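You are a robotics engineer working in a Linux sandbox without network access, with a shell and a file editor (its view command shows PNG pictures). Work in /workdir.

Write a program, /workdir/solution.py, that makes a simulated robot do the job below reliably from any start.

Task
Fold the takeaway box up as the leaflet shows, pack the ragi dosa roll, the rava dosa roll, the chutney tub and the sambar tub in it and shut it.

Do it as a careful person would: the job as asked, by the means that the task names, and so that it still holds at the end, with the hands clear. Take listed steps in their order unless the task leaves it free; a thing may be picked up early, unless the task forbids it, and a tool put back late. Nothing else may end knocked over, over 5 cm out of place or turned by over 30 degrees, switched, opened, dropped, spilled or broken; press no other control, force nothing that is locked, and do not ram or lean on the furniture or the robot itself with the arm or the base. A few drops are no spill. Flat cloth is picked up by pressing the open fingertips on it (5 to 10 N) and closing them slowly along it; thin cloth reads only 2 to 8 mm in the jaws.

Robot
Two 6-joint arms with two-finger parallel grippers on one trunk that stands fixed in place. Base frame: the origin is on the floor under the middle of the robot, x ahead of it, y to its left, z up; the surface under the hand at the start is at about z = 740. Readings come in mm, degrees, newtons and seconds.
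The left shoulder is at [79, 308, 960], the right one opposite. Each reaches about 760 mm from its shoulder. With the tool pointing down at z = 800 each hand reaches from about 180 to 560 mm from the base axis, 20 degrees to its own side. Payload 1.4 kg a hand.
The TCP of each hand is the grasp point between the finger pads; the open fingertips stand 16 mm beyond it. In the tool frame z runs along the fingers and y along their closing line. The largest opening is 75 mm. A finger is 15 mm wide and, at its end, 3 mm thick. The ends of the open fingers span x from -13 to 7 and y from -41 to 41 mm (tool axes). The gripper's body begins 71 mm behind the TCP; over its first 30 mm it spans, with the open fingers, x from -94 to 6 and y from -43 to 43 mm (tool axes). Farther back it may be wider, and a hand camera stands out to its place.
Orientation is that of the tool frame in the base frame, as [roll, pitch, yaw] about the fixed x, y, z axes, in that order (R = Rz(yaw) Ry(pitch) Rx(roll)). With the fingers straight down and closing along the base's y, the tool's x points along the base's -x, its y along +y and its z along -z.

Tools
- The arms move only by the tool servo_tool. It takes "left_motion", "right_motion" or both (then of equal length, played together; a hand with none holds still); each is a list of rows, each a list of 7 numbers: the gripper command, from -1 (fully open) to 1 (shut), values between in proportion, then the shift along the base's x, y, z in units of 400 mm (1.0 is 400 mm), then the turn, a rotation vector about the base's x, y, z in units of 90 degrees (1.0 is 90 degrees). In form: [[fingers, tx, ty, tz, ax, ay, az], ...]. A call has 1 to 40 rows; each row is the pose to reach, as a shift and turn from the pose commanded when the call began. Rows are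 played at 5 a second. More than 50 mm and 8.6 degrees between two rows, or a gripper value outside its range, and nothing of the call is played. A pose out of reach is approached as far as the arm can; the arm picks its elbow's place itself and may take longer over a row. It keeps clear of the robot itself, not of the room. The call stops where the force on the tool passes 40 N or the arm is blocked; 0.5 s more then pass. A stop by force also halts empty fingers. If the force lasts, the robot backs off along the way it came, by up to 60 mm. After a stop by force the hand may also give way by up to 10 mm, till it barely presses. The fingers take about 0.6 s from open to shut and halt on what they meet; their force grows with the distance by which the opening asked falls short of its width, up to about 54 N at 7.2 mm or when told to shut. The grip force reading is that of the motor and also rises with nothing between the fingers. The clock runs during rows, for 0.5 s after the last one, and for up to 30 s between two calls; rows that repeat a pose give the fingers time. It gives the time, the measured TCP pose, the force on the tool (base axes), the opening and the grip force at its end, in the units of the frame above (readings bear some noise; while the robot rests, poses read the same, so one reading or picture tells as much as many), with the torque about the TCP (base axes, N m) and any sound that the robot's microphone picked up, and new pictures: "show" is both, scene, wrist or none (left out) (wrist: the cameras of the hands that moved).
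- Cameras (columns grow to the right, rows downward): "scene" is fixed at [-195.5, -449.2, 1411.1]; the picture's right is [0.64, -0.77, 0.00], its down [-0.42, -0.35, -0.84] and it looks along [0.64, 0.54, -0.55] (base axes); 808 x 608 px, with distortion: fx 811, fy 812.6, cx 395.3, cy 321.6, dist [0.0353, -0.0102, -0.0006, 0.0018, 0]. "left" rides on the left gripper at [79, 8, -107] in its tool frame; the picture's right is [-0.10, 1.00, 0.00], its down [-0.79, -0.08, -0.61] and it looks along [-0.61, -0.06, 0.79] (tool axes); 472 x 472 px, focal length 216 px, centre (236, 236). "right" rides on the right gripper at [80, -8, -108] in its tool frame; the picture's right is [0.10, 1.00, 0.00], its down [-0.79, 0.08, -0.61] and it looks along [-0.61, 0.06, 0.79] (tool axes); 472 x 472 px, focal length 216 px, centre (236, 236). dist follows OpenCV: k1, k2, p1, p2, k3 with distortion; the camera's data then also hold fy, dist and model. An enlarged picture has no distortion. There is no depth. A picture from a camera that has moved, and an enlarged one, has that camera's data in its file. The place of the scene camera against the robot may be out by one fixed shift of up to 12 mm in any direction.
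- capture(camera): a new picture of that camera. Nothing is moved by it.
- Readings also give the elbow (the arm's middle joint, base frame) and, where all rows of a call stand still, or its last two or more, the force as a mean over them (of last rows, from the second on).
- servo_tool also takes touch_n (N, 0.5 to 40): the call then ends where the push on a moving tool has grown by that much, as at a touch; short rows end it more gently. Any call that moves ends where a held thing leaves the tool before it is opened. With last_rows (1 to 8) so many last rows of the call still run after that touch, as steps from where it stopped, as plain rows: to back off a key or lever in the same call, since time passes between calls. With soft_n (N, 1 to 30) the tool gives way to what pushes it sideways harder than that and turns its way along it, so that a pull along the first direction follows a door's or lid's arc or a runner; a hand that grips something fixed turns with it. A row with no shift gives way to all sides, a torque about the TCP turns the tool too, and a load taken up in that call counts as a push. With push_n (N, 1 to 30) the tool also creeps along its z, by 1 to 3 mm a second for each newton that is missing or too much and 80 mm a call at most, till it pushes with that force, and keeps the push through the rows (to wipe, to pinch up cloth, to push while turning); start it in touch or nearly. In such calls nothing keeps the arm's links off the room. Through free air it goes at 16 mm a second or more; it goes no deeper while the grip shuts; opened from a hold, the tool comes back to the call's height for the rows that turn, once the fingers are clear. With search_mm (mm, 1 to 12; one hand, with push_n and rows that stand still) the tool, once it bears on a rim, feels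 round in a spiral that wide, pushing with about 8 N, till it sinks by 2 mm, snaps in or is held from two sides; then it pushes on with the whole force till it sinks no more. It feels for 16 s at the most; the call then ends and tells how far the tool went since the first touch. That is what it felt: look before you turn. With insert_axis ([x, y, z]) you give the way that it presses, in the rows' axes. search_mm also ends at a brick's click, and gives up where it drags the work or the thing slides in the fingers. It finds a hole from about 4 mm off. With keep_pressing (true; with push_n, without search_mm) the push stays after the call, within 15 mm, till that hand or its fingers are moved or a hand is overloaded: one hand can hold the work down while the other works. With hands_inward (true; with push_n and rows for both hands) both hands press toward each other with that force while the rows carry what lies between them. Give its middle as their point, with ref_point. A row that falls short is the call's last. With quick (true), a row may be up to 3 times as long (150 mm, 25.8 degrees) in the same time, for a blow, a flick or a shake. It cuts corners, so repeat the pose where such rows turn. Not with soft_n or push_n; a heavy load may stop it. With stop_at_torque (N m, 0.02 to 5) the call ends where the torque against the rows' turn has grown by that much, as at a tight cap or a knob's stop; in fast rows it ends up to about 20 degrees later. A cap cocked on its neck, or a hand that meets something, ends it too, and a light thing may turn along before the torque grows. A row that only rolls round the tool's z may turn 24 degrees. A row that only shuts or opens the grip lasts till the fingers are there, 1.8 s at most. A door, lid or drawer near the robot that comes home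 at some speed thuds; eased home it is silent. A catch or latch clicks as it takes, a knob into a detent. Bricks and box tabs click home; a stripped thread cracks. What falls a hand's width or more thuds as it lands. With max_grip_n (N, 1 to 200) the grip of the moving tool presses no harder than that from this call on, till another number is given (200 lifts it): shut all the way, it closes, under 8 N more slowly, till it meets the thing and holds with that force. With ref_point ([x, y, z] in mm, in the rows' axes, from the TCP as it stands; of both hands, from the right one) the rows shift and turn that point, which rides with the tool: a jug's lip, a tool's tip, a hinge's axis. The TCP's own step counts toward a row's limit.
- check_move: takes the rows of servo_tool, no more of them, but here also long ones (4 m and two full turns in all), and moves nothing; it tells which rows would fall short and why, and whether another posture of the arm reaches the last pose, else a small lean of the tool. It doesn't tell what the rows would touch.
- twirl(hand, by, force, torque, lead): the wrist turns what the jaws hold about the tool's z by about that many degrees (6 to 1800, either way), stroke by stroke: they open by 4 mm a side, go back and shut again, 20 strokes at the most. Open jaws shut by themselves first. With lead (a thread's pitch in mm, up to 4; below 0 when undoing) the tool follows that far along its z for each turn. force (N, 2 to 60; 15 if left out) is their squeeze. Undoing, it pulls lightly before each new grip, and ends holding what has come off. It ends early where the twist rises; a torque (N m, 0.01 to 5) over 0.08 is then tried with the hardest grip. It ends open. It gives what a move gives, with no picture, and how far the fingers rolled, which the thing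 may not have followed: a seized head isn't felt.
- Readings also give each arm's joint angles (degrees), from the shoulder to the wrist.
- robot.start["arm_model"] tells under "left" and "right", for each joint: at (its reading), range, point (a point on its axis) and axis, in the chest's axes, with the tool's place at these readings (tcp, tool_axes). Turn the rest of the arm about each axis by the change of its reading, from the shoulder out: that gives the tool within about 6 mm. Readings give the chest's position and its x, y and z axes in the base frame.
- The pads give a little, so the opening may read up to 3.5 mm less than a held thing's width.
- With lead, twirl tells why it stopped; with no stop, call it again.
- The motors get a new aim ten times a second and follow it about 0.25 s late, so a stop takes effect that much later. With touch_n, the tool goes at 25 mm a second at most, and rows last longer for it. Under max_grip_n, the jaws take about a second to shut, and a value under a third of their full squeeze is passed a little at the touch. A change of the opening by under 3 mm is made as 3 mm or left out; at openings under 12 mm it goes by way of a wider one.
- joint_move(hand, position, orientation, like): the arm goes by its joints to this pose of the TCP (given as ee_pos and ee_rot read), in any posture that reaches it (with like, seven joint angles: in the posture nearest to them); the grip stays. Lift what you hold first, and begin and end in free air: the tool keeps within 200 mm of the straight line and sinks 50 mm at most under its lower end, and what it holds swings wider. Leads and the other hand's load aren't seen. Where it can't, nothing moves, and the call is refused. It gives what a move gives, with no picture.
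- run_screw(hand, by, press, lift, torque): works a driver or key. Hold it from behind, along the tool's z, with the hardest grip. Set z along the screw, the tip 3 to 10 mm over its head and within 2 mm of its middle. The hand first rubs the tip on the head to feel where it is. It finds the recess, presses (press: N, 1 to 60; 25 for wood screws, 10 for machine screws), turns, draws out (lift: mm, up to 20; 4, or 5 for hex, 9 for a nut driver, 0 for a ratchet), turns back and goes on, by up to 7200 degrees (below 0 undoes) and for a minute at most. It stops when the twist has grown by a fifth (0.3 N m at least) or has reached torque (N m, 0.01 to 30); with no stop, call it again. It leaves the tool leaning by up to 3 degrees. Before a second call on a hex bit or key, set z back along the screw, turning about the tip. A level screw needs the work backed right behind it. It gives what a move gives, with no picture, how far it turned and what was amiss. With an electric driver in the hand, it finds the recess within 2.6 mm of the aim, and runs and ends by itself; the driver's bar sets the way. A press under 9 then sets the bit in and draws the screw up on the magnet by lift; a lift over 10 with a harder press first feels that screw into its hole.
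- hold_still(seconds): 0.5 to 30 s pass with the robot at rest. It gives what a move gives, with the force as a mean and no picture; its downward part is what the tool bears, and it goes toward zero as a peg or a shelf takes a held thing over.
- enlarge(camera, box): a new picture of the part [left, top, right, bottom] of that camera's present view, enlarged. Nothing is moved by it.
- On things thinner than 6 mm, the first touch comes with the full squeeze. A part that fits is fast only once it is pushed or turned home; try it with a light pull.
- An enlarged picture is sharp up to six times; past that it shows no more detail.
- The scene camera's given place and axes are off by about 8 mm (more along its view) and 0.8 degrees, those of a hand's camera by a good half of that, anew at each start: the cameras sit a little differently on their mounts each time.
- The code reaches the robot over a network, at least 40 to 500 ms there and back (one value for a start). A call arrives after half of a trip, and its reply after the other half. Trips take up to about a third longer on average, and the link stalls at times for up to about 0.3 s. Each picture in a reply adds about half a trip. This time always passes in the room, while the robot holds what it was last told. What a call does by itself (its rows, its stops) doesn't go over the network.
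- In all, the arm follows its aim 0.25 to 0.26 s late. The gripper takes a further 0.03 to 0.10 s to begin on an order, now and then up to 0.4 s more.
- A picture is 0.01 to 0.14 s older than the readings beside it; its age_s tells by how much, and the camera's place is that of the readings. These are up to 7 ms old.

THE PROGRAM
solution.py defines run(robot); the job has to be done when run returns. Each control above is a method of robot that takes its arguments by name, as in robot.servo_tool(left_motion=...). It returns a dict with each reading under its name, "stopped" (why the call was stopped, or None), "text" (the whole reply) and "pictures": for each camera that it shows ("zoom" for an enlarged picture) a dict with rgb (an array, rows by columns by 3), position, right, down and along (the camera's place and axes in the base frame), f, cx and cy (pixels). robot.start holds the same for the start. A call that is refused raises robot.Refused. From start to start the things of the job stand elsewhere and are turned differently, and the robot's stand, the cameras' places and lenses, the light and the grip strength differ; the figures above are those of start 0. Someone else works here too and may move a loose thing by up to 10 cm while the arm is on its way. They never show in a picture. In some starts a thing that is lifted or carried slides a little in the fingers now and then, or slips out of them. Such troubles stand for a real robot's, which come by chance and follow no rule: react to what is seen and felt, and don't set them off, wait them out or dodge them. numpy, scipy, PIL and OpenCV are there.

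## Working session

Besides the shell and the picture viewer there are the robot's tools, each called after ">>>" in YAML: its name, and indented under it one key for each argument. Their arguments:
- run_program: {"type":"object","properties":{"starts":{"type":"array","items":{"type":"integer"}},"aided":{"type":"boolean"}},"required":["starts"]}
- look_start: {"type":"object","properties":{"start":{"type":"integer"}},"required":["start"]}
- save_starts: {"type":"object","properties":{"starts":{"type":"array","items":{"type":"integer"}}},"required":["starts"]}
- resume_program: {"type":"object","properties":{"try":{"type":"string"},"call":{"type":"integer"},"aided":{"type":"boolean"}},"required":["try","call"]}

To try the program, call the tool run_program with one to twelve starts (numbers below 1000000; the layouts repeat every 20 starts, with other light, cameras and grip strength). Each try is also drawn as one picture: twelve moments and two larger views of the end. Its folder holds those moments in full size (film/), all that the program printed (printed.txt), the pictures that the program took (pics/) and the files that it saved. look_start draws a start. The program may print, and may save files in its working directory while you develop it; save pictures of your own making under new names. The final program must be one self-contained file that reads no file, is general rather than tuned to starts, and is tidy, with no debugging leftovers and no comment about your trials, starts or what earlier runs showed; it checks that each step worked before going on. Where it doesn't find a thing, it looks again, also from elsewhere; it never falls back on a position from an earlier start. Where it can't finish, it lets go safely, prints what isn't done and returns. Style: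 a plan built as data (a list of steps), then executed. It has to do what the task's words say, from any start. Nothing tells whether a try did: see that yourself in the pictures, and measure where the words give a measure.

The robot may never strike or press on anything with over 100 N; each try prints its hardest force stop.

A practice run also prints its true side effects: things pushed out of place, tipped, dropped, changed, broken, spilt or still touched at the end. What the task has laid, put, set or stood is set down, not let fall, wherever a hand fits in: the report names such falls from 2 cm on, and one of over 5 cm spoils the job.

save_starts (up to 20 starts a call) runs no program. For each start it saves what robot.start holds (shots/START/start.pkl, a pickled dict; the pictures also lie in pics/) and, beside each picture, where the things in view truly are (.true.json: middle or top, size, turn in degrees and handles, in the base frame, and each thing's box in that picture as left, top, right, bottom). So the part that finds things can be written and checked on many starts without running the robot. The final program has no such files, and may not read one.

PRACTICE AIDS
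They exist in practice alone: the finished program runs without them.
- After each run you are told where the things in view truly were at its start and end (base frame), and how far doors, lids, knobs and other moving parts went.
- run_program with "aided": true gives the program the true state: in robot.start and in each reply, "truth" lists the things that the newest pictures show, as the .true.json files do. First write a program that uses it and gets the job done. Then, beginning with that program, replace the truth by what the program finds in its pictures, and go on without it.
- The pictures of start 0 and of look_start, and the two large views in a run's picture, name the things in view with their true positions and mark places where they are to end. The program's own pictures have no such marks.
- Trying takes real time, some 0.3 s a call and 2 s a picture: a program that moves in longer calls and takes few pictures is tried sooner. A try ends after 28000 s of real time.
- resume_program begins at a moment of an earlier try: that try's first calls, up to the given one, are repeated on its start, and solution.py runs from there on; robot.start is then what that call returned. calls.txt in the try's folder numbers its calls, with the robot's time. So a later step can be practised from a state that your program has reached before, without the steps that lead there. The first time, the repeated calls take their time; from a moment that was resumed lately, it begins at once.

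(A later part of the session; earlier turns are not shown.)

>>> run_program:
  starts: [62,72,79,71,82,83,87,88,89,90,93,96]
  aided: true

```text
start 62: the program ran to its end; ended at 1514 s after 776 calls; force stops 1, the hardest at 40 N; side effects: none; picture: runs/084_start62/film.png
truly, at the start (base frame, mm): takeaway box middle [365.0, -91.0, 741.0], turned 154.0 degrees; ragi dosa roll middle [380.0, -554.0, 756.0], turned 34.0 degrees; takeaway box inside top [364.0, -93.0, 743.0], turned 154.0 degrees; rava dosa roll middle [431.0, -522.0, 756.0], turned 31.0 degrees; chutney tub middle [482.0, 344.0, 754.0], turned -144.0 degrees; sambar tub middle [394.0, 253.0, 754.0], turned -94.0 degrees; takeaway box back wall middle [312.0, -202.0, 741.0], turned to -0.0 degrees (shut 90.0, open 0.0); takeaway box right front ear middle [311.0, 70.0, 741.0], turned to -0.0 degrees (shut 90.0, open 0.0); takeaway box right side middle [258.0, -40.0, 741.0], turned to 0.0 degrees (shut 90.0, open 0.0); takeaway box left back ear middle [419.0, -253.0, 741.0], turned to 0.0 degrees (shut 90.0, open 0.0); takeaway box lid middle [261.0, -309.0, 741.0], turned to 0.0 degrees (shut 90.0, open 0.0); takeaway box right back ear middle [206.0, -151.0, 741.0], turned to 0.0 degrees (shut 90.0, open 0.0); takeaway box left lid wing middle [357.0, -359.0, 741.0], turned to 0.0 degrees (shut 90.0, open 0.0); takeaway box front wall middle [418.0, 20.0, 741.0], turned to -0.0 degrees (shut 90.0, open 0.0); takeaway box left side middle [472.0, -142.0, 741.0], turned to 0.0 degrees (shut 90.0, open 0.0); takeaway box wall top middle [431.0, 47.0, 741.0], turned to -0.0 degrees (shut 90.0, open 0.0)
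truly, at the end (base frame, mm): steel dosa platter middle [406.0, -538.0, 744.0], turned 32.0 degrees; takeaway box left side middle [364.0, 133.0, 768.0], turned to 89.2 degrees (shut 90.0, open 0.0); takeaway box left lid wing middle [365.0, 129.0, 774.0], turned to 87.9 degrees (shut 90.0, open 0.0); takeaway box wall top middle [263.0, 50.0, 795.0], turned to 88.5 degrees (shut 90.0, open 0.0); takeaway box right side middle [347.0, -50.0, 768.0], turned to 89.2 degrees (shut 90.0, open 0.0); takeaway box right lid wing middle [348.0, -46.0, 774.0], turned to 87.9 degrees (shut 90.0, open 0.0); takeaway box lid flap middle [270.0, 50.0, 772.0], turned to 90.6 degrees (shut 90.0, open 0.0); takeaway box front wall middle [259.0, 51.0, 768.0], turned to 89.5 degrees (shut 90.0, open 0.0); takeaway box inner wall middle [266.0, 50.0, 769.0], turned to 90.7 degrees (shut 90.0, open 0.0); takeaway box lid middle [360.0, 41.0, 794.0], turned to 89.6 degrees (shut 90.0, open 0.0); takeaway box back wall middle [452.0, 33.0, 768.0], turned to 90.4 degrees (shut 90.0, open 0.0)
truly, parts that move: takeaway box back wall turns from 90 (shut) to 0 (open) degrees: -0 at the start, -3 to 90.5 on the way, 90.4 at the end; takeaway box right front ear turns from 90 (shut) to 0 (open) degrees: -0 at the start, -73.5 to 162.6 on the way, 89.6 at the end; takeaway box right side turns from 90 (shut) to 0 (open) degrees: 0 at the start, 0 to 161.3 on the way, 89.2 at the end; takeaway box left back ear turns from 90 (shut) to 0 (open) degrees: 0 at the start, -72.2 to 157.1 on the way, 90 at the end; takeaway box lid turns from 90 (shut) to 0 (open) degrees: 0 at the start, -1.6 to 89.6 on the way, 89.6 at the end; takeaway box right back ear turns from 90 (shut) to 0 (open) degrees: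 0 at the start, -78.8 to 162.7 on the way, 90 at the end; takeaway box left lid wing turns from 90 (shut) to 0 (open) degrees: 0 at the start, 0 to 142.1 on the way, 87.9 at the end; takeaway box front wall turns from 90 (shut) to 0 (open) degrees: -0 at the start, -0 to 90.5 on the way, 89.5 at the end
right side: stopped in row 8 (right hand): the force on the tool passed its limit at 40 N (the readings are from after the stop); the commanded pose is now the measured one
96s rs 1 (0) | 172s rs 89 (89) | 281s ls 89 (90) | 354s lbe 87 (87) | 404s rbe 25 (25) | 463s lfe 85 (88) | 516s rbe 90 (90) | 566s rfe 23 (23) | 618s rfe 87 (90) | 745s fw 88 (90) | 820s bw 45 (42) | 899s llw 79 (79) | 978s rlw 69 (69) | 1031s lf 68 (68) | ragi dosa roll: stopped in row 16 (right hand): the held thing left the tool; the commanded pose is now the measured one
1100s rdr -1000 | 1141s rdr -4 | 1191s rdr -2 | 1233s ct -1 | 1275s st -5 | 1334s l 97 (63) | lid: the flap does not go in
1410s l -19 (30) | 1457s l 96 (63) | 1514s l 89 (90) | The box is folded, packed and shut.

start 72: the program ran to its end; ended at 1944 s after 862 calls; force stops 0; side effects: none; picture: runs/084_start72/film.png
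truly, at the start (base frame, mm): takeaway box middle [393.0, 252.0, 741.0], turned 178.0 degrees; ragi dosa roll middle [677.0, -238.0, 756.0], turned -45.0 degrees; takeaway box inside top [393.0, 250.0, 743.0], turned 178.0 degrees; rava dosa roll middle [718.0, -282.0, 756.0], turned -48.0 degrees; chutney tub middle [636.0, 567.0, 754.0], turned 77.0 degrees; sambar tub middle [352.0, 560.0, 754.0], turned -38.0 degrees; takeaway box right lid wing middle [277.0, 11.0, 741.0], turned to 0.0 degrees (shut 90.0, open 0.0); takeaway box lid middle [385.0, 11.0, 741.0], turned to 0.0 degrees (shut 90.0, open 0.0); takeaway box lid flap middle [381.0, -103.0, 741.0], turned to 0.0 degrees (shut 90.0, open 0.0); takeaway box right side middle [275.0, 256.0, 741.0], turned to 0.0 degrees (shut 90.0, open 0.0); takeaway box right back ear middle [271.0, 133.0, 741.0], turned to 0.0 degrees (shut 90.0, open 0.0); takeaway box right front ear middle [279.0, 378.0, 741.0], turned to -0.0 degrees (shut 90.0, open 0.0); takeaway box back wall middle [389.0, 129.0, 741.0], turned to -0.0 degrees (shut 90.0, open 0.0); takeaway box front wall middle [397.0, 375.0, 741.0], turned to -0.0 degrees (shut 90.0, open 0.0); takeaway box wall top middle [398.0, 405.0, 741.0], turned to -0.0 degrees (shut 90.0, open 0.0); takeaway box left lid wing middle [493.0, 4.0, 741.0], turned to 0.0 degrees (shut 90.0, open 0.0)
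truly, at the end (base frame, mm): takeaway box middle [371.0, -9.0, 741.0], turned -90.0 degrees; ragi dosa roll middle [374.0, -61.0, 755.0], turned -89.0 degrees; takeaway box inside top [372.0, -9.0, 743.0], turned -90.0 degrees; rava dosa roll middle [384.0, -16.0, 755.0], turned -89.0 degrees; chutney tub middle [636.0, 567.0, 754.0], turned 77.0 degrees; sambar tub middle [352.0, 560.0, 754.0], turned -38.0 degrees; takeaway box right side middle [371.0, -100.0, 768.0], turned to 90.6 degrees (shut 90.0, open 0.0); takeaway box left side middle [370.0, 83.0, 768.0], turned to 89.6 degrees (shut 90.0, open 0.0); takeaway box right lid wing middle [507.0, -102.0, 874.0], turned to 70.1 degrees (shut 90.0, open 0.0); takeaway box left lid wing middle [505.0, 86.0, 874.0], turned to 69.9 degrees (shut 90.0, open 0.0); takeaway box right back ear middle [465.0, -70.0, 768.0], turned to 87.9 degrees (shut 90.0, open 0.0); takeaway box left back ear middle [465.0, 54.0, 768.0], turned to 86.2 degrees (shut 90.0, open 0.0); takeaway box wall top middle [277.0, -10.0, 795.0], turned to 86.8 degrees (shut 90.0, open 0.0); takeaway box front wall middle [274.0, -10.0, 768.0], turned to 89.5 degrees (shut 90.0, open 0.0); steel dosa platter middle [698.0, -260.0, 744.0], turned -47.0 degrees
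truly, parts that move: takeaway box right lid wing turns from 90 (shut) to 0 (open) degrees: 0 at the start, -0.6 to 126.3 on the way, 70.1 at the end; takeaway box lid turns from 90 (shut) to 0 (open) degrees: 0 at the start, -1.6 to 79.9 on the way, 36 at the end; takeaway box lid flap turns from 90 (shut) to 0 (open) degrees: 0 at the start, -24.7 to 111.3 on the way, 60.9 at the end; takeaway box right side turns from 90 (shut) to 0 (open) degrees: 0 at the start, 0 to 161.3 on the way, 90.6 at the end; takeaway box right back ear turns from 90 (shut) to 0 (open) degrees: 0 at the start, -78.7 to 160 on the way, 87.9 at the end; takeaway box right front ear turns from 90 (shut) to 0 (open) degrees: -0 at the start, -78.8 to 162.3 on the way, 89.6 at the end; takeaway box back wall turns from 90 (shut) to 0 (open) degrees: -0 at the start, -3 to 90.5 on the way, 42.4 at the end; takeaway box front wall turns from 90 (shut) to 0 (open) degrees: -0 at the start, -0 to 90.7 on the way, 89.5 at the end
154s rs 89 (88) | 252s ls 90 (90) | 311s lfe 92 (88) | 362s rfe 19 (19) | 415s rfe 92 (90) | left back ear: the box is not where it was
473s lbe -31 (-31) | 532s lbe 79 (80) | 600s lbe 83 (83) | 666s rbe 28 (28) | 718s rbe 88 (88) | front wall: the finger jams against the front
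804s fw 3 (0) | front wall: the box is not where it was
867s fw 2 (0) | 999s fw 88 (90) | 1073s bw 47 (45) | 1152s llw 73 (73) | 1227s rlw 52 (50) | 1321s rlw 77 (70) | 1373s lf 52 (53) | 1467s lf 66 (61) | 1527s rdr -7 | 1583s rdr -10 | chutney tub: the left hand fell short
1655s ct -1000 | chutney tub: the left hand fell short
1727s ct -1000 | chutney tub: the left hand fell short
1800s ct -1000 | chutney tub: the left hand fell short
1872s ct -1000 | chutney tub: the left hand fell short
1944s ct -1000 | Stopped, as it did not come out as it should. Not done: pack the chutney tub; pack the sambar tub; lower the lid, wings inside; shut the lid, flap inside

start 79: the program ran to its end; ended at 2049 s after 855 calls; force stops 0; side effects: none; picture: runs/084_start79/film.png
truly, at the start (base frame, mm): takeaway box middle [349.0, 138.0, 741.0], turned 173.0 degrees; ragi dosa roll middle [309.0, -444.0, 756.0], turned 100.0 degrees; takeaway box inside top [349.0, 136.0, 743.0], turned 173.0 degrees; rava dosa roll middle [301.0, -384.0, 756.0], turned 97.0 degrees; chutney tub middle [538.0, 378.0, 754.0], turned 66.0 degrees; sambar tub middle [231.0, 498.0, 754.0], turned -67.0 degrees; steel dosa platter middle [305.0, -414.0, 744.0], turned 98.0 degrees; takeaway box inner wall middle [372.0, 319.0, 741.0], turned to -0.0 degrees (shut 90.0, open 0.0); takeaway box lid flap middle [303.0, -214.0, 741.0], turned to 0.0 degrees (shut 90.0, open 0.0); takeaway box wall top middle [369.0, 290.0, 741.0], turned to -0.0 degrees (shut 90.0, open 0.0); takeaway box right front ear middle [248.0, 275.0, 741.0], turned to -0.0 degrees (shut 90.0, open 0.0); takeaway box front wall middle [365.0, 260.0, 741.0], turned to -0.0 degrees (shut 90.0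, open 0.0); takeaway box left lid wing middle [424.0, -119.0, 741.0], turned to 0.0 degrees (shut 90.0, open 0.0); takeaway box left front ear middle [482.0, 244.0, 741.0], turned to -0.0 degrees (shut 90.0, open 0.0); takeaway box lid middle [318.0, -101.0, 741.0], turned to 0.0 degrees (shut 90.0, open 0.0)
truly, at the end (base frame, mm): takeaway box middle [379.0, -9.0, 741.0], turned -97.0 degrees; steel dosa platter middle [305.0, -414.0, 744.0], turned 98.0 degrees; takeaway box left side middle [390.0, 82.0, 768.0], turned to 89.6 degrees (shut 90.0, open 0.0); takeaway box right side middle [367.0, -100.0, 768.0], turned to 89.8 degrees (shut 90.0, open 0.0); takeaway box left lid wing middle [391.0, 77.0, 772.0], turned to 88.0 degrees (shut 90.0, open 0.0); takeaway box right lid wing middle [369.0, -97.0, 772.0], turned to 88.1 degrees (shut 90.0, open 0.0); takeaway box wall top middle [286.0, 3.0, 795.0], turned to 86.6 degrees (shut 90.0, open 0.0); takeaway box lid flap middle [293.0, 2.0, 770.0], turned to 90.0 degrees (shut 90.0, open 0.0); takeaway box front wall middle [283.0, 3.0, 768.0], turned to 89.5 degrees (shut 90.0, open 0.0); takeaway box inner wall middle [290.0, 2.0, 769.0], turned to 92.6 degrees (shut 90.0, open 0.0); takeaway box lid middle [383.0, -10.0, 793.0], turned to 90.3 degrees (shut 90.0, open 0.0)
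truly, parts that move: takeaway box inner wall turns from 90 (shut) to 0 (open) degrees: -0 at the start, -0 to 108 on the way, 92.6 at the end; takeaway box lid flap turns from 90 (shut) to 0 (open) degrees: 0 at the start, -18.4 to 127 on the way, 90 at the end; takeaway box wall top turns from 90 (shut) to 0 (open) degrees: -0 at the start, -0.1 to 98.2 on the way, 86.6 at the end; takeaway box right front ear turns from 90 (shut) to 0 (open) degrees: -0 at the start, -70.9 to 159.4 on the way, 89.6 at the end; takeaway box front wall turns from 90 (shut) to 0 (open) degrees: -0 at the start, -0 to 90.5 on the way, 89.5 at the end; takeaway box left lid wing turns from 90 (shut) to 0 (open) degrees: 0 at the start, 0 to 135.5 on the way, 88 at the end; takeaway box left front ear turns from 90 (shut) to 0 (open) degrees: -0 at the start, -78.8 to 157.7 on the way, 89.6 at the end; takeaway box lid turns from 90 (shut) to 0 (open) degrees: 0 at the start, -1.6 to 90.3 on the way, 90.3 at the end
172s rs 91 (90) | 283s ls 90 (90) | 346s lfe 94 (89) | 408s lbe 85 (86) | 469s rfe 88 (89) | 540s rbe 27 (26) | 597s rbe 92 (91) | front wall: the finger jams against the front
694s fw 2 (2) | 812s fw 89 (90) | 894s bw 44 (45) | 980s llw 49 (45) | 1059s llw 79 (76) | 1140s rlw 50 (49) | 1297s rlw 73 (72) | 1402s lf 57 (57) | 1549s lf 67 (63) | 1634s rdr -5 | 1694s rdr -5 | 1783s ct -3 | 1896s st -3 | 1986s l 89 (67) | 2049s l 90 (90) | The box is folded, packed and shut.

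start 71: the program ran to its end; ended at 1729 s after 755 calls; force stops 0; side effects: none; picture: runs/084_start71/film.png
truly, at the start (base frame, mm): takeaway box middle [310.0, 31.0, 741.0], turned 177.0 degrees; ragi dosa roll middle [320.0, -549.0, 756.0], turned 64.0 degrees; takeaway box inside top [310.0, 30.0, 743.0], turned 177.0 degrees; rava dosa roll middle [349.0, -496.0, 756.0], turned 61.0 degrees; chutney tub middle [353.0, 330.0, 754.0], turned -159.0 degrees; sambar tub middle [579.0, 346.0, 754.0], turned 154.0 degrees; steel dosa platter middle [334.0, -522.0, 744.0], turned 62.0 degrees; takeaway box right side middle [192.0, 37.0, 741.0], turned to 0.0 degrees (shut 90.0, open 0.0); takeaway box front wall middle [316.0, 155.0, 741.0], turned to -0.0 degrees (shut 90.0, open 0.0); takeaway box right front ear middle [198.0, 159.0, 741.0], turned to -0.0 degrees (shut 90.0, open 0.0); takeaway box wall top middle [317.0, 184.0, 741.0], turned to -0.0 degrees (shut 90.0, open 0.0); takeaway box back wall middle [304.0, -92.0, 741.0], turned to -0.0 degrees (shut 90.0, open 0.0); takeaway box right back ear middle [186.0, -85.0, 741.0], turned to 0.0 degrees (shut 90.0, open 0.0); takeaway box left side middle [428.0, 26.0, 741.0], turned to 0.0 degrees (shut 90.0, open 0.0); takeaway box inner wall middle [318.0, 214.0, 741.0], turned to -0.0 degrees (shut 90.0, open 0.0); takeaway box left front ear middle [433.0, 148.0, 741.0], turned to -0.0 degrees (shut 90.0, open 0.0)
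truly, at the end (base frame, mm): takeaway box middle [352.0, 4.0, 741.0], turned -89.0 degrees; steel dosa platter middle [334.0, -522.0, 744.0], turned 62.0 degrees; takeaway box right side middle [354.0, -87.0, 768.0], turned to 91.2 degrees (shut 90.0, open 0.0); takeaway box left side middle [350.0, 95.0, 768.0], turned to 90.5 degrees (shut 90.0, open 0.0); takeaway box left lid wing middle [351.0, 92.0, 772.0], turned to 88.2 degrees (shut 90.0, open 0.0); takeaway box wall top middle [258.0, 2.0, 795.0], turned to 88.5 degrees (shut 90.0, open 0.0); takeaway box lid middle [356.0, 4.0, 793.0], turned to 90.9 degrees (shut 90.0, open 0.0); takeaway box lid flap middle [265.0, 2.0, 769.0], turned to 89.4 degrees (shut 90.0, open 0.0); takeaway box inner wall middle [262.0, 2.0, 769.0], turned to 90.8 degrees (shut 90.0, open 0.0); takeaway box front wall middle [255.0, 2.0, 768.0], turned to 89.5 degrees (shut 90.0, open 0.0)
truly, parts that move: takeaway box right side turns from 90 (shut) to 0 (open) degrees: 0 at the start, 0 to 160.6 on the way, 91.2 at the end; takeaway box front wall turns from 90 (shut) to 0 (open) degrees: -0 at the start, -0 to 90.5 on the way, 89.5 at the end; takeaway box right front ear turns from 90 (shut) to 0 (open) degrees: -0 at the start, -71.8 to 162.8 on the way, 89.6 at the end; takeaway box wall top turns from 90 (shut) to 0 (open) degrees: -0 at the start, -0 to 97.8 on the way, 88.5 at the end; takeaway box back wall turns from 90 (shut) to 0 (open) degrees: -0 at the start, -0.2 to 90.5 on the way, 90.3 at the end; takeaway box right back ear turns from 90 (shut) to 0 (open) degrees: 0 at the start, -76.7 to 162.2 on the way, 89.8 at the end; takeaway box left side turns from 90 (shut) to 0 (open) degrees: 0 at the start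, 0 to 160.9 on the way, 90.5 at the end; takeaway box inner wall turns from 90 (shut) to 0 (open) degrees: -0 at the start, -0 to 106.5 on the way, 90.8 at the end
182s ls 93 (92) | 291s rs 93 (91) | 354s lbe 88 (86) | 418s lfe 85 (88) | 473s rfe 8 (9) | 533s rfe 91 (92) | 605s rbe 32 (34) | 661s rbe 90 (90) | 787s fw 87 (90) | 872s bw 46 (46) | 961s llw 43 (43) | 1024s rlw 43 (45) | 1112s llw 78 (77) | 1194s rlw 79 (78) | 1298s lf 57 (60) | 1399s lf 67 (63) | 1466s rdr -4 | 1513s rdr -2 | 1561s ct -3 | 1618s st -3 | 1665s l 99 (68) | 1729s l 90 (91) | The box is folded, packed and shut.

start 82: the program ran to its end; ended at 1773 s after 828 calls; force stops 0; side effects: none; picture: runs/084_start82/film.png
truly, at the start (base frame, mm): takeaway box middle [365.0, -91.0, 741.0], turned 154.0 degrees; ragi dosa roll middle [380.0, -554.0, 756.0], turned 34.0 degrees; takeaway box inside top [364.0, -93.0, 743.0], turned 154.0 degrees; rava dosa roll middle [431.0, -522.0, 756.0], turned 31.0 degrees; chutney tub middle [482.0, 344.0, 754.0], turned -144.0 degrees; sambar tub middle [394.0, 253.0, 754.0], turned -94.0 degrees; takeaway box right front ear middle [311.0, 70.0, 741.0], turned to -0.0 degrees (shut 90.0, open 0.0); takeaway box right side middle [258.0, -40.0, 741.0], turned to 0.0 degrees (shut 90.0, open 0.0); takeaway box front wall middle [418.0, 20.0, 741.0], turned to -0.0 degrees (shut 90.0, open 0.0); takeaway box wall top middle [431.0, 47.0, 741.0], turned to -0.0 degrees (shut 90.0, open 0.0); takeaway box back wall middle [312.0, -202.0, 741.0], turned to -0.0 degrees (shut 90.0, open 0.0); takeaway box inner wall middle [444.0, 73.0, 741.0], turned to -0.0 degrees (shut 90.0, open 0.0); takeaway box lid middle [261.0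, -309.0, 741.0], turned to 0.0 degrees (shut 90.0, open 0.0); takeaway box right back ear middle [206.0, -151.0, 741.0], turned to 0.0 degrees (shut 90.0, open 0.0); takeaway box left back ear middle [419.0, -253.0, 741.0], turned to 0.0 degrees (shut 90.0, open 0.0); takeaway box left lid wing middle [357.0, -359.0, 741.0], turned to 0.0 degrees (shut 90.0, open 0.0)
truly, at the end (base frame, mm): takeaway box middle [342.0, 8.0, 741.0], turned -90.0 degrees; steel dosa platter middle [406.0, -538.0, 744.0], turned 32.0 degrees; takeaway box right side middle [342.0, -84.0, 768.0], turned to 89.7 degrees (shut 90.0, open 0.0); takeaway box right lid wing middle [343.0, -80.0, 772.0], turned to 88.0 degrees (shut 90.0, open 0.0); takeaway box left side middle [342.0, 99.0, 768.0], turned to 90.0 degrees (shut 90.0, open 0.0); takeaway box left lid wing middle [344.0, 95.0, 772.0], turned to 88.1 degrees (shut 90.0, open 0.0); takeaway box wall top middle [248.0, 8.0, 794.0], turned to 93.5 degrees (shut 90.0, open 0.0); takeaway box lid middle [346.0, 8.0, 793.0], turned to 90.8 degrees (shut 90.0, open 0.0); takeaway box lid flap middle [255.0, 8.0, 769.0], turned to 89.5 degrees (shut 90.0, open 0.0); takeaway box inner wall middle [252.0, 8.0, 768.0], turned to 85.7 degrees (shut 90.0, open 0.0); takeaway box front wall middle [245.0, 8.0, 768.0], turned to 89.5 degrees (shut 90.0, open 0.0); takeaway box back wall middle [438.0, 7.0, 768.0], turned to 90.4 degrees (shut 90.0, open 0.0)
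truly, parts that move: takeaway box right front ear turns from 90 (shut) to 0 (open) degrees: -0 at the start, -72.1 to 162.5 on the way, 89.6 at the end; takeaway box right side turns from 90 (shut) to 0 (open) degrees: 0 at the start, 0 to 161.2 on the way, 89.7 at the end; takeaway box front wall turns from 90 (shut) to 0 (open) degrees: -0 at the start, -0 to 90.5 on the way, 89.5 at the end; takeaway box wall top turns from 90 (shut) to 0 (open) degrees: -0 at the start, -0.1 to 98 on the way, 93.5 at the end; takeaway box back wall turns from 90 (shut) to 0 (open) degrees: -0 at the start, -2.9 to 90.5 on the way, 90.4 at the end; takeaway box inner wall turns from 90 (shut) to 0 (open) degrees: -0 at the start, -0 to 106 on the way, 85.7 at the end; takeaway box lid turns from 90 (shut) to 0 (open) degrees: 0 at the start, -1.5 to 90.8 on the way, 90.8 at the end; takeaway box right back ear turns from 90 (shut) to 0 (open) degrees: 0 at the start, -78.3 to 161.6 on the way, 90 at the end
right side: the finger slipped off the wall's edge
157s rs 0 (1) | 235s rs 90 (89) | 337s ls 89 (88) | 411s lfe 83 (86) | 470s lbe 88 (87) | 518s rbe 24 (24) | 570s rbe 90 (89) | 619s rfe 29 (30) | 669s rfe 92 (89) | 793s fw 88 (90) | 866s bw 41 (42) | 944s rlw 74 (74) | 1018s llw 76 (76) | 1116s lf 52 (56) | 1272s lf 60 (62) | 1379s lf 64 (64) | 1441s rdr -5 | 1484s rdr -5 | 1568s ct -4 | 1639s st -2 | 1701s l 98 (66) | 1773s l 90 (91) | The box is folded, packed and shut.

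start 83: the program ran to its end; ended at 1510 s after 790 calls; force stops 0; side effects: none; picture: runs/084_start83/film.png
truly, at the start (base frame, mm): takeaway box middle [340.0, 75.0, 741.0], turned 151.0 degrees; ragi dosa roll middle [341.0, -335.0, 756.0], turned -50.0 degrees; takeaway box inside top [339.0, 74.0, 743.0], turned 151.0 degrees; rava dosa roll middle [378.0, -382.0, 756.0], turned -53.0 degrees; chutney tub middle [217.0, 432.0, 754.0], turned -82.0 degrees; sambar tub middle [522.0, 582.0, 754.0], turned 162.0 degrees; steel dosa platter middle [360.0, -358.0, 744.0], turned -52.0 degrees; takeaway box right front ear middle [297.0, 240.0, 741.0], turned to -0.0 degrees (shut 90.0, open 0.0); takeaway box front wall middle [400.0, 182.0, 741.0], turned to -0.0 degrees (shut 90.0, open 0.0); takeaway box wall top middle [415.0, 208.0, 741.0], turned to -0.0 degrees (shut 90.0, open 0.0); takeaway box inner wall middle [429.0, 234.0, 741.0], turned to -0.0 degrees (shut 90.0, open 0.0); takeaway box right side middle [237.0, 133.0, 741.0], turned to 0.0 degrees (shut 90.0, open 0.0); takeaway box lid flap middle [166.0, -234.0, 741.0], turned to 0.0 degrees (shut 90.0, open 0.0); takeaway box left lid wing middle [314.0, -191.0, 741.0], turned to 0.0 degrees (shut 90.0, open 0.0); takeaway box left front ear middle [503.0, 124.0, 741.0], turned to -0.0 degrees (shut 90.0, open 0.0); takeaway box left side middle [443.0, 17.0, 741.0], turned to 0.0 degrees (shut 90.0, open 0.0)
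truly, at the end (base frame, mm): takeaway box inside top [385.0, -24.0, 743.0], turned -79.0 degrees; steel dosa platter middle [360.0, -358.0, 744.0], turned -52.0 degrees; takeaway box right side middle [400.0, -114.0, 768.0], turned to 89.5 degrees (shut 90.0, open 0.0); takeaway box right lid wing middle [402.0, -110.0, 771.0], turned to 88.0 degrees (shut 90.0, open 0.0); takeaway box left side middle [366.0, 66.0, 768.0], turned to 90.5 degrees (shut 90.0, open 0.0); takeaway box left lid wing middle [369.0, 62.0, 771.0], turned to 88.2 degrees (shut 90.0, open 0.0); takeaway box wall top middle [291.0, -42.0, 795.0], turned to 85.4 degrees (shut 90.0, open 0.0); takeaway box front wall middle [288.0, -42.0, 768.0], turned to 89.5 degrees (shut 90.0, open 0.0); takeaway box inner wall middle [295.0, -41.0, 769.0], turned to 93.8 degrees (shut 90.0, open 0.0); takeaway box lid flap middle [299.0, -40.0, 767.0], turned to 88.1 degrees (shut 90.0, open 0.0); takeaway box lid middle [388.0, -23.0, 792.0], turned to 92.0 degrees (shut 90.0, open 0.0)
truly, parts that move: takeaway box right front ear turns from 90 (shut) to 0 (open) degrees: -0 at the start, -75 to 163.7 on the way, 89.6 at the end; takeaway box front wall turns from 90 (shut) to 0 (open) degrees: -0 at the start, -0 to 90.5 on the way, 89.5 at the end; takeaway box wall top turns from 90 (shut) to 0 (open) degrees: -0 at the start, -0 to 97.4 on the way, 85.4 at the end; takeaway box inner wall turns from 90 (shut) to 0 (open) degrees: -0 at the start, -0 to 108.8 on the way, 93.8 at the end; takeaway box right side turns from 90 (shut) to 0 (open) degrees: 0 at the start, 0 to 161.4 on the way, 89.5 at the end; takeaway box lid flap turns from 90 (shut) to 0 (open) degrees: 0 at the start, -26.8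 to 122.9 on the way, 88.1 at the end; takeaway box left lid wing turns from 90 (shut) to 0 (open) degrees: 0 at the start, -3.9 to 138.8 on the way, 88.2 at the end; takeaway box left front ear turns from 90 (shut) to 0 (open) degrees: -0 at the start, -78.9 to 154.2 on the way, 89.6 at the end
118s ls 90 (88) | 206s rs 57 (55) | 268s rs 89 (87) | 324s rfe 89 (91) | 378s lbe 78 (78) | 432s lbe 89 (91) | 506s lfe 86 (86) | 575s rbe 41 (42) | 626s rbe 90 (89) | front wall: the finger jams against the front
708s fw 2 (0) | 798s fw 89 (90) | 854s bw 43 (45) | 934s rlw 76 (75) | 1011s llw 76 (76) | 1062s lf 56 (59) | 1142s lf 66 (62) | 1180s rdr -2 | 1258s rdr -2 | 1325s ct -5 | 1369s st -4 | lid: the box is not where it was
1409s l 44 (34) | 1457s l 95 (65) | 1510s l 90 (92) | The box is folded, packed and shut.

start 87: the program ran to its end; ended at 1281 s after 699 calls; force stops 1, the hardest at 40 N; side effects: none; picture: runs/084_start87/film.png
truly, at the start (base frame, mm): takeaway box middle [327.0, 103.0, 741.0], turned 169.0 degrees; ragi dosa roll middle [580.0, -230.0, 756.0], turned -153.0 degrees; takeaway box inside top [326.0, 102.0, 743.0], turned 169.0 degrees; rava dosa roll middle [526.0, -256.0, 756.0], turned -156.0 degrees; chutney tub middle [352.0, 462.0, 754.0], turned 136.0 degrees; sambar tub middle [599.0, 492.0, 754.0], turned 129.0 degrees; takeaway box front wall middle [350.0, 225.0, 741.0], turned to -0.0 degrees (shut 90.0, open 0.0); takeaway box wall top middle [355.0, 254.0, 741.0], turned to -0.0 degrees (shut 90.0, open 0.0); takeaway box inner wall middle [361.0, 283.0, 741.0], turned to -0.0 degrees (shut 90.0, open 0.0); takeaway box right front ear middle [234.0, 246.0, 741.0], turned to -0.0 degrees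 (shut 90.0, open 0.0); takeaway box left front ear middle [466.0, 202.0, 741.0], turned to -0.0 degrees (shut 90.0, open 0.0); takeaway box right side middle [211.0, 126.0, 741.0], turned to 0.0 degrees (shut 90.0, open 0.0); takeaway box left side middle [443.0, 81.0, 741.0], turned to 0.0 degrees (shut 90.0, open 0.0); takeaway box back wall middle [303.0, -18.0, 741.0], turned to -0.0 degrees (shut 90.0, open 0.0); takeaway box lid flap middle [260.0, -245.0, 741.0], turned to 0.0 degrees (shut 90.0, open 0.0); takeaway box right back ear middle [188.0, 5.0, 741.0], turned to 0.0 degrees (shut 90.0, open 0.0)
truly, at the end (base frame, mm): takeaway box middle [370.0, 5.0, 741.0], turned -139.0 degrees; ragi dosa roll middle [580.0, -230.0, 756.0], turned -153.0 degrees; rava dosa roll middle [526.0, -256.0, 756.0], turned -156.0 degrees; chutney tub middle [352.0, 462.0, 754.0], turned 136.0 degrees; sambar tub middle [599.0, 492.0, 754.0], turned 129.0 degrees; takeaway box right lid wing middle [433.0, -213.0, 832.0], turned to 62.8 degrees (shut 90.0, open 0.0); takeaway box lid flap middle [552.0, -202.0, 898.0], turned to 67.9 degrees (shut 90.0, open 0.0); takeaway box wall top middle [309.0, 75.0, 795.0], turned to 83.5 degrees (shut 90.0, open 0.0); takeaway box right back ear middle [385.0, -107.0, 768.0], turned to 87.1 degrees (shut 90.0, open 0.0); takeaway box lid middle [512.0, -157.0, 816.0], turned to 28.1 degrees (shut 90.0, open 0.0); takeaway box front wall middle [306.0, 78.0, 768.0], turned to 89.5 degrees (shut 90.0, open 0.0); steel dosa platter middle [553.0, -243.0, 744.0], turned -155.0 degrees; takeaway box inner wall middle [311.0, 73.0, 769.0], turned to 95.7 degrees (shut 90.0, open 0.0); takeaway box right side middle [301.0, -55.0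, 768.0], turned to 89.6 degrees (shut 90.0, open 0.0); takeaway box left side middle [439.0, 66.0, 768.0], turned to 88.9 degrees (shut 90.0, open 0.0); takeaway box back wall middle [451.0, -87.0, 748.0], turned to 14.2 degrees (shut 90.0, open 0.0)
truly, parts that move: takeaway box front wall turns from 90 (shut) to 0 (open) degrees: -0 at the start, -0 to 90.5 on the way, 89.5 at the end; takeaway box wall top turns from 90 (shut) to 0 (open) degrees: -0 at the start, -0 to 98.3 on the way, 83.5 at the end; takeaway box inner wall turns from 90 (shut) to 0 (open) degrees: -0 at the start, -0 to 107.1 on the way, 95.7 at the end; takeaway box right front ear turns from 90 (shut) to 0 (open) degrees: -0 at the start, -75 to 163.1 on the way, 89.6 at the end; takeaway box left front ear turns from 90 (shut) to 0 (open) degrees: -0 at the start, -73.9 to 156.3 on the way, 89.6 at the end; takeaway box right side turns from 90 (shut) to 0 (open) degrees: 0 at the start, 0 to 161 on the way, 89.6 at the end; takeaway box left side turns from 90 (shut) to 0 (open) degrees: 0 at the start, 0 to 161 on the way, 88.9 at the end; takeaway box back wall turns from 90 (shut) to 0 (open) degrees: -0 at the start, -2.9 to 90.5 on the way, 14.2 at the end
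124s ls 87 (89) | right side: the finger slipped off the wall's edge
218s rs 1 (0) | 293s rs 90 (89) | 348s rfe 88 (90) | 404s lbe 84 (83) | 476s lfe 85 (88) | 546s rbe 45 (46) | 615s rbe 89 (88) | front wall: stopped in row 3 (left hand): the force on the tool passed its limit at 40 N (the readings are from after the stop); the commanded pose is now the measured one
710s fw -1 (0) | 818s fw 88 (90) | 890s bw 46 (44) | left lid wing: the left hand fell short
980s llw -60 (60) | right lid wing: the box is not where it was
1027s rlw -2 (0) | 1097s rlw 64 (63) | 1166s lf 72 (68) | ragi dosa roll: the ragi dosa roll is not where it was
1211s rdr -1000 | ragi dosa roll: the ragi dosa roll is not where it was
Stopped, as the ragi dosa roll is not to be seen. Not done: pack the ragi dosa roll; pack the rava dosa roll; pack the chutney tub; pack the sambar tub; lower the lid, wings inside; shut the lid, flap inside

start 88: the program ran to its end; ended at 1635 s after 751 calls; force stops 0; side effects: none; picture: runs/084_start88/film.png
truly, at the start (base frame, mm): takeaway box middle [393.0, 65.0, 741.0], turned 16.0 degrees; ragi dosa roll middle [433.0, -387.0, 756.0], turned 12.0 degrees; takeaway box inside top [393.0, 67.0, 743.0], turned 16.0 degrees; rava dosa roll middle [493.0, -377.0, 756.0], turned 9.0 degrees; chutney tub middle [345.0, 513.0, 754.0], turned -39.0 degrees; sambar tub middle [551.0, 340.0, 754.0], turned -77.0 degrees; takeaway box back wall middle [359.0, 184.0, 741.0], turned to -0.0 degrees (shut 90.0, open 0.0); takeaway box left front ear middle [314.0, -85.0, 741.0], turned to -0.0 degrees (shut 90.0, open 0.0); takeaway box left back ear middle [246.0, 150.0, 741.0], turned to 0.0 degrees (shut 90.0, open 0.0); takeaway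 box right back ear middle [472.0, 216.0, 741.0], turned to 0.0 degrees (shut 90.0, open 0.0); takeaway box wall top middle [436.0, -82.0, 741.0], turned to -0.0 degrees (shut 90.0, open 0.0); takeaway box front wall middle [428.0, -53.0, 741.0], turned to -0.0 degrees (shut 90.0, open 0.0); takeaway box inner wall middle [445.0, -110.0, 741.0], turned to -0.0 degrees (shut 90.0, open 0.0); takeaway box lid middle [326.0, 297.0, 741.0], turned to 0.0 degrees (shut 90.0, open 0.0); takeaway box left side middle [280.0, 32.0, 741.0], turned to 0.0 degrees (shut 90.0, open 0.0); takeaway box right side middle [507.0, 99.0, 741.0], turned to 0.0 degrees (shut 90.0, open 0.0)
truly, at the end (base frame, mm): takeaway box inside top [373.0, -5.0, 743.0], turned -89.0 degrees; steel dosa platter middle [463.0, -382.0, 744.0], turned 10.0 degrees; takeaway box left side middle [370.0, 87.0, 768.0], turned to 89.5 degrees (shut 90.0, open 0.0); takeaway box left lid wing middle [372.0, 83.0, 771.0], turned to 88.0 degrees (shut 90.0, open 0.0); takeaway box right side middle [374.0, -97.0, 768.0], turned to 89.6 degrees (shut 90.0, open 0.0); takeaway box right lid wing middle [375.0, -93.0, 771.0], turned to 88.0 degrees (shut 90.0, open 0.0); takeaway box wall top middle [278.0, -7.0, 795.0], turned to 89.9 degrees (shut 90.0, open 0.0); takeaway box lid middle [376.0, -5.0, 792.0], turned to 91.2 degrees (shut 90.0, open 0.0); takeaway box inner wall middle [282.0, -7.0, 768.0], turned to 89.4 degrees (shut 90.0, open 0.0); takeaway box lid flap middle [285.0, -7.0, 767.0], turned to 89.1 degrees (shut 90.0, open 0.0); takeaway box front wall middle [275.0, -7.0, 768.0], turned to 89.5 degrees (shut 90.0, open 0.0)
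truly, parts that move: takeaway box back wall turns from 90 (shut) to 0 (open) degrees: -0 at the start, -2 to 90.5 on the way, 90.4 at the end; takeaway box left front ear turns from 90 (shut) to 0 (open) degrees: -0 at the start, -75.3 to 162.8 on the way, 89.6 at the end; takeaway box left back ear turns from 90 (shut) to 0 (open) degrees: 0 at the start, -78.2 to 162.3 on the way, 90 at the end; takeaway box right back ear turns from 90 (shut) to 0 (open) degrees: 0 at the start, -78.8 to 156.4 on the way, 90 at the end; takeaway box wall top turns from 90 (shut) to 0 (open) degrees: -0 at the start, -0.2 to 97.7 on the way, 89.9 at the end; takeaway box front wall turns from 90 (shut) to 0 (open) degrees: -0 at the start, -0 to 90.5 on the way, 89.5 at the end; takeaway box inner wall turns from 90 (shut) to 0 (open) degrees: -0 at the start, -0 to 107.1 on the way, 89.4 at the end; takeaway box lid turns from 90 (shut) to 0 (open) degrees: 0 at the start, -1.6 to 91.2 on the way, 91.2 at the end
164s ls 92 (90) | 272s rs 90 (90) | 348s rbe 88 (87) | 408s rfe 87 (89) | 461s lfe 21 (21) | 516s lfe 90 (90) | 567s lbe 31 (32) | 622s lbe 90 (90) | 763s fw 88 (90) | 840s bw 44 (45) | 924s llw 51 (50) | 985s rlw 50 (54) | 1081s rlw 76 (76) | 1164s llw 71 (72) | 1255s lf 61 (62) | 1302s rdr -5 | 1349s rdr -2 | 1441s ct -2 | 1515s st -2 | 1575s l 99 (65) | 1635s l 90 (91) | The box is folded, packed and shut.

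start 89: the program ran to its end; ended at 1724 s after 769 calls; force stops 0; side effects: none; picture: runs/084_start89/film.png
truly, at the start (base frame, mm): takeaway box middle [339.0, 168.0, 741.0], turned -162.0 degrees; ragi dosa roll middle [402.0, -346.0, 756.0], turned 172.0 degrees; takeaway box inside top [339.0, 166.0, 743.0], turned -162.0 degrees; rava dosa roll middle [343.0, -336.0, 756.0], turned 169.0 degrees; chutney tub middle [481.0, 536.0, 754.0], turned -151.0 degrees; sambar tub middle [567.0, 475.0, 754.0], turned -89.0 degrees; takeaway box right back ear middle [264.0, 15.0, 741.0], turned to 0.0 degrees (shut 90.0, open 0.0); takeaway box right lid wing middle [311.0, -98.0, 741.0], turned to 0.0 degrees (shut 90.0, open 0.0); takeaway box lid middle [413.0, -62.0, 741.0], turned to 0.0 degrees (shut 90.0, open 0.0); takeaway box back wall middle [377.0, 51.0, 741.0], turned to -0.0 degrees (shut 90.0, open 0.0); takeaway box right side middle [226.0, 132.0, 741.0], turned to 0.0 degrees (shut 90.0, open 0.0); takeaway box lid flap middle [448.0, -170.0, 741.0], turned to 0.0 degrees (shut 90.0, open 0.0); takeaway box inner wall middle [283.0, 342.0, 741.0], turned to -0.0 degrees (shut 90.0, open 0.0); takeaway box left lid wing middle [517.0, -32.0, 741.0], turned to 0.0 degrees (shut 90.0, open 0.0); takeaway box left back ear middle [489.0, 87.0, 741.0], turned to 0.0 degrees (shut 90.0, open 0.0); takeaway box wall top middle [292.0, 314.0, 741.0], turned to -0.0 degrees (shut 90.0, open 0.0)
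truly, at the end (base frame, mm): takeaway box middle [382.0, 0.0, 741.0], turned -94.0 degrees; steel dosa platter middle [372.0, -341.0, 744.0], turned 170.0 degrees; takeaway box left side middle [387.0, 91.0, 768.0], turned to 89.9 degrees (shut 90.0, open 0.0); takeaway box right side middle [376.0, -92.0, 768.0], turned to 90.1 degrees (shut 90.0, open 0.0); takeaway box left lid wing middle [388.0, 87.0, 773.0], turned to 88.1 degrees (shut 90.0, open 0.0); takeaway box right lid wing middle [377.0, -88.0, 773.0], turned to 88.1 degrees (shut 90.0, open 0.0); takeaway box wall top middle [288.0, 6.0, 795.0], turned to 85.9 degrees (shut 90.0, open 0.0); takeaway box lid flap middle [295.0, 5.0, 771.0], turned to 90.3 degrees (shut 90.0, open 0.0); takeaway box front wall middle [285.0, 6.0, 768.0], turned to 89.5 degrees (shut 90.0, open 0.0); takeaway box inner wall middle [292.0, 5.0, 769.0], turned to 93.3 degrees (shut 90.0, open 0.0); takeaway box lid middle [386.0, -1.0, 794.0], turned to 90.0 degrees (shut 90.0, open 0.0)
truly, parts that move: takeaway box right back ear turns from 90 (shut) to 0 (open) degrees: 0 at the start, -41.4 to 162.8 on the way, 91.5 at the end; takeaway box right lid wing turns from 90 (shut) to 0 (open) degrees: 0 at the start, 0 to 141.6 on the way, 88.1 at the end; takeaway box lid turns from 90 (shut) to 0 (open) degrees: 0 at the start, -1.6 to 90 on the way, 90 at the end; takeaway box back wall turns from 90 (shut) to 0 (open) degrees: -0 at the start, -0.7 to 90.5 on the way, 90.5 at the end; takeaway box right side turns from 90 (shut) to 0 (open) degrees: 0 at the start, 0 to 161.2 on the way, 90.1 at the end; takeaway box lid flap turns from 90 (shut) to 0 (open) degrees: 0 at the start, -29.6 to 132.8 on the way, 90.3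 at the end; takeaway box inner wall turns from 90 (shut) to 0 (open) degrees: -0 at the start, -0 to 106.2 on the way, 93.3 at the end; takeaway box left lid wing turns from 90 (shut) to 0 (open) degrees: 0 at the start, 0 to 129.6 on the way, 88.1 at the end
163s ls 91 (92) | right side: the finger slipped off the wall's edge
285s rs 0 (0) | 383s rs 92 (92) | 450s rfe 87 (91) | 511s lbe 75 (75) | 574s lbe 85 (84) | 654s lfe 6 (5) | 719s lfe 87 (90) | 792s rbe 14 (17) | 852s rbe 92 (92) | 984s fw 88 (90) | 1072s bw 44 (44) | 1156s rlw 79 (78) | 1246s llw 73 (71) | 1328s lf 68 (67) | 1379s rdr -4 | 1429s rdr -4 | 1484s ct -1 | sambar tub: the sambar tub is not where it was
1535s st -1000 | 1591s st -2 | 1658s l 97 (66) | 1723s l 89 (90) | The box is folded, packed and shut.

start 90: the program ran to its end; ended at 1756 s after 831 calls; force stops 0; side effects: none; picture: runs/084_start90/film.png
truly, at the start (base frame, mm): takeaway box middle [546.0, 139.0, 741.0], turned 147.0 degrees; ragi dosa roll middle [604.0, -279.0, 756.0], turned -106.0 degrees; takeaway box inside top [545.0, 138.0, 743.0], turned 147.0 degrees; rava dosa roll middle [586.0, -336.0, 756.0], turned -109.0 degrees; chutney tub middle [436.0, 447.0, 754.0], turned -157.0 degrees; sambar tub middle [661.0, 528.0, 754.0], turned -24.0 degrees; takeaway box right lid wing middle [323.0, -9.0, 741.0], turned to 0.0 degrees (shut 90.0, open 0.0); takeaway box lid middle [416.0, -64.0, 741.0], turned to 0.0 degrees (shut 90.0, open 0.0); takeaway box lid flap middle [354.0, -160.0, 741.0], turned to 0.0 degrees (shut 90.0, open 0.0); takeaway box right back ear middle [380.0, 99.0, 741.0], turned to 0.0 degrees (shut 90.0, open 0.0); takeaway box back wall middle [479.0, 35.0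, 741.0], turned to -0.0 degrees (shut 90.0, open 0.0); takeaway box left lid wing middle [505.0, -125.0, 741.0], turned to 0.0 degrees (shut 90.0, open 0.0); takeaway box right side middle [446.0, 203.0, 741.0], turned to 0.0 degrees (shut 90.0, open 0.0); takeaway box left back ear middle [579.0, -28.0, 741.0], turned to 0.0 degrees (shut 90.0, open 0.0); takeaway box right front ear middle [513.0, 306.0, 741.0], turned to -0.0 degrees (shut 90.0, open 0.0); takeaway box left side middle [645.0, 75.0, 741.0], turned to 0.0 degrees (shut 90.0, open 0.0)
truly, at the end (base frame, mm): takeaway box middle [379.0, 4.0, 741.0], turned -93.0 degrees; takeaway box inside top [381.0, 4.0, 743.0], turned -93.0 degrees; takeaway box left side middle [384.0, 95.0, 768.0], turned to 89.5 degrees (shut 90.0, open 0.0); takeaway box left lid wing middle [387.0, 91.0, 770.0], turned to 88.0 degrees (shut 90.0, open 0.0); takeaway box right side middle [374.0, -88.0, 768.0], turned to 89.5 degrees (shut 90.0, open 0.0); steel dosa platter middle [597.0, -308.0, 744.0], turned -109.0 degrees; takeaway box wall top middle [285.0, 9.0, 795.0], turned to 88.2 degrees (shut 90.0, open 0.0); takeaway box front wall middle [282.0, 9.0, 768.0], turned to 89.5 degrees (shut 90.0, open 0.0); takeaway box inner wall middle [289.0, 8.0, 769.0], turned to 91.1 degrees (shut 90.0, open 0.0); takeaway box lid flap middle [293.0, 8.0, 766.0], turned to 86.8 degrees (shut 90.0, open 0.0); takeaway box lid middle [385.0, 3.0, 791.0], turned to 93.2 degrees (shut 90.0, open 0.0)
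truly, parts that move: takeaway box right lid wing turns from 90 (shut) to 0 (open) degrees: 0 at the start, 0 to 138.9 on the way, 88 at the end; takeaway box lid turns from 90 (shut) to 0 (open) degrees: 0 at the start, -1.7 to 93.2 on the way, 93.2 at the end; takeaway box lid flap turns from 90 (shut) to 0 (open) degrees: 0 at the start, -27.9 to 114.6 on the way, 86.8 at the end; takeaway box right back ear turns from 90 (shut) to 0 (open) degrees: 0 at the start, -78 to 161.8 on the way, 89.8 at the end; takeaway box back wall turns from 90 (shut) to 0 (open) degrees: -0 at the start, -3.2 to 90.5 on the way, 88.8 at the end; takeaway box left lid wing turns from 90 (shut) to 0 (open) degrees: 0 at the start, 0 to 127.7 on the way, 88 at the end; takeaway box right side turns from 90 (shut) to 0 (open) degrees: 0 at the start, 0 to 161 on the way, 89.5 at the end; takeaway box left back ear turns from 90 (shut) to 0 (open) degrees: 0 at the start, -78.8 to 154.4 on the way, 89.6 at the end
right side: the finger rode over the wall's edge
144s rs -1 (1) | 227s rs 91 (90) | 340s ls 89 (90) | 445s rs 93 (93) | 522s lbe 86 (86) | 582s lfe 86 (89) | 633s rfe 17 (18) | 688s rfe 88 (90) | 756s rbe 30 (31) | 811s rbe 89 (89) | 926s fw 87 (90) | 986s bw 45 (44) | 1074s rlw 76 (77) | 1159s llw 69 (70) | 1257s lf 56 (55) | 1354s lf 63 (62) | ragi dosa roll: the right hand has no free way
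1430s rdr -1000 | 1479s rdr -5 | 1523s rdr -2 | 1566s ct -1 | 1636s st -7 | 1698s l 94 (67) | 1756s l 89 (93) | The box is folded, packed and shut.

start 93: the program ran to its end; ended at 1338 s after 646 calls; force stops 0; side effects: none; picture: runs/084_start93/film.png
truly, at the start (base frame, mm): takeaway box middle [446.0, 59.0, 741.0], turned 149.0 degrees; ragi dosa roll middle [571.0, -518.0, 756.0], turned -151.0 degrees; takeaway box inside top [445.0, 57.0, 743.0], turned 149.0 degrees; rava dosa roll middle [518.0, -545.0, 756.0], turned -154.0 degrees; chutney tub middle [397.0, 349.0, 754.0], turned 160.0 degrees; sambar tub middle [618.0, 323.0, 754.0], turned -48.0 degrees; takeaway box right side middle [345.0, 119.0, 741.0], turned to 0.0 degrees (shut 90.0, open 0.0); takeaway box right back ear middle [282.0, 14.0, 741.0], turned to 0.0 degrees (shut 90.0, open 0.0); takeaway box right front ear middle [407.0, 224.0, 741.0], turned to -0.0 degrees (shut 90.0, open 0.0); takeaway box back wall middle [383.0, -47.0, 741.0], turned to -0.0 degrees (shut 90.0, open 0.0); takeaway box front wall middle [509.0, 165.0, 741.0], turned to -0.0 degrees (shut 90.0, open 0.0); takeaway box wall top middle [524.0, 190.0, 741.0], turned to -0.0 degrees (shut 90.0, open 0.0); steel dosa platter middle [545.0, -531.0, 744.0], turned -153.0 degrees; takeaway box right lid wing middle [229.0, -97.0, 741.0], turned to 0.0 degrees (shut 90.0, open 0.0); takeaway box inner wall middle [539.0, 216.0, 741.0], turned to -0.0 degrees (shut 90.0, open 0.0); takeaway box left side middle [548.0, -2.0, 741.0], turned to 0.0 degrees (shut 90.0, open 0.0)
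truly, at the end (base frame, mm): takeaway box right side middle [365.0, -117.0, 768.0], turned to 89.3 degrees (shut 90.0, open 0.0); takeaway box right lid wing middle [365.0, -113.0, 772.0], turned to 88.0 degrees (shut 90.0, open 0.0); takeaway box right front ear middle [268.0, -103.0, 768.0], turned to 89.6 degrees (shut 90.0, open 0.0); steel dosa platter middle [545.0, -531.0, 744.0], turned -153.0 degrees; takeaway box left side middle [336.0, 64.0, 768.0], turned to 89.3 degrees (shut 90.0, open 0.0); takeaway box left lid wing middle [338.0, 61.0, 772.0], turned to 88.0 degrees (shut 90.0, open 0.0); takeaway box wall top middle [258.0, -41.0, 795.0], turned to 89.9 degrees (shut 90.0, open 0.0); takeaway box front wall middle [255.0, -41.0, 768.0], turned to 89.5 degrees (shut 90.0, open 0.0); takeaway box lid flap middle [265.0, -40.0, 770.0], turned to 89.8 degrees (shut 90.0, open 0.0); takeaway box inner wall middle [262.0, -40.0, 768.0], turned to 89.4 degrees (shut 90.0, open 0.0); takeaway box lid middle [355.0, -25.0, 793.0], turned to 90.4 degrees (shut 90.0, open 0.0); takeaway box back wall middle [446.0, -11.0, 768.0], turned to 90.3 degrees (shut 90.0, open 0.0)
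truly, parts that move: takeaway box right side turns from 90 (shut) to 0 (open) degrees: 0 at the start, 0 to 161.9 on the way, 89.3 at the end; takeaway box right back ear turns from 90 (shut) to 0 (open) degrees: 0 at the start, -78.9 to 161.8 on the way, 89.8 at the end; takeaway box right front ear turns from 90 (shut) to 0 (open) degrees: -0 at the start, -78.9 to 163 on the way, 89.6 at the end; takeaway box back wall turns from 90 (shut) to 0 (open) degrees: -0 at the start, -2.9 to 90.5 on the way, 90.3 at the end; takeaway box front wall turns from 90 (shut) to 0 (open) degrees: -0 at the start, -0 to 90.6 on the way, 89.5 at the end; takeaway box wall top turns from 90 (shut) to 0 (open) degrees: -0 at the start, -0 to 98.1 on the way, 89.9 at the end; takeaway box right lid wing turns from 90 (shut) to 0 (open) degrees: 0 at the start, 0 to 137.1 on the way, 88 at the end; takeaway box inner wall turns from 90 (shut) to 0 (open) degrees: -0 at the start, -0 to 110.1 on the way, 89.4 at the end
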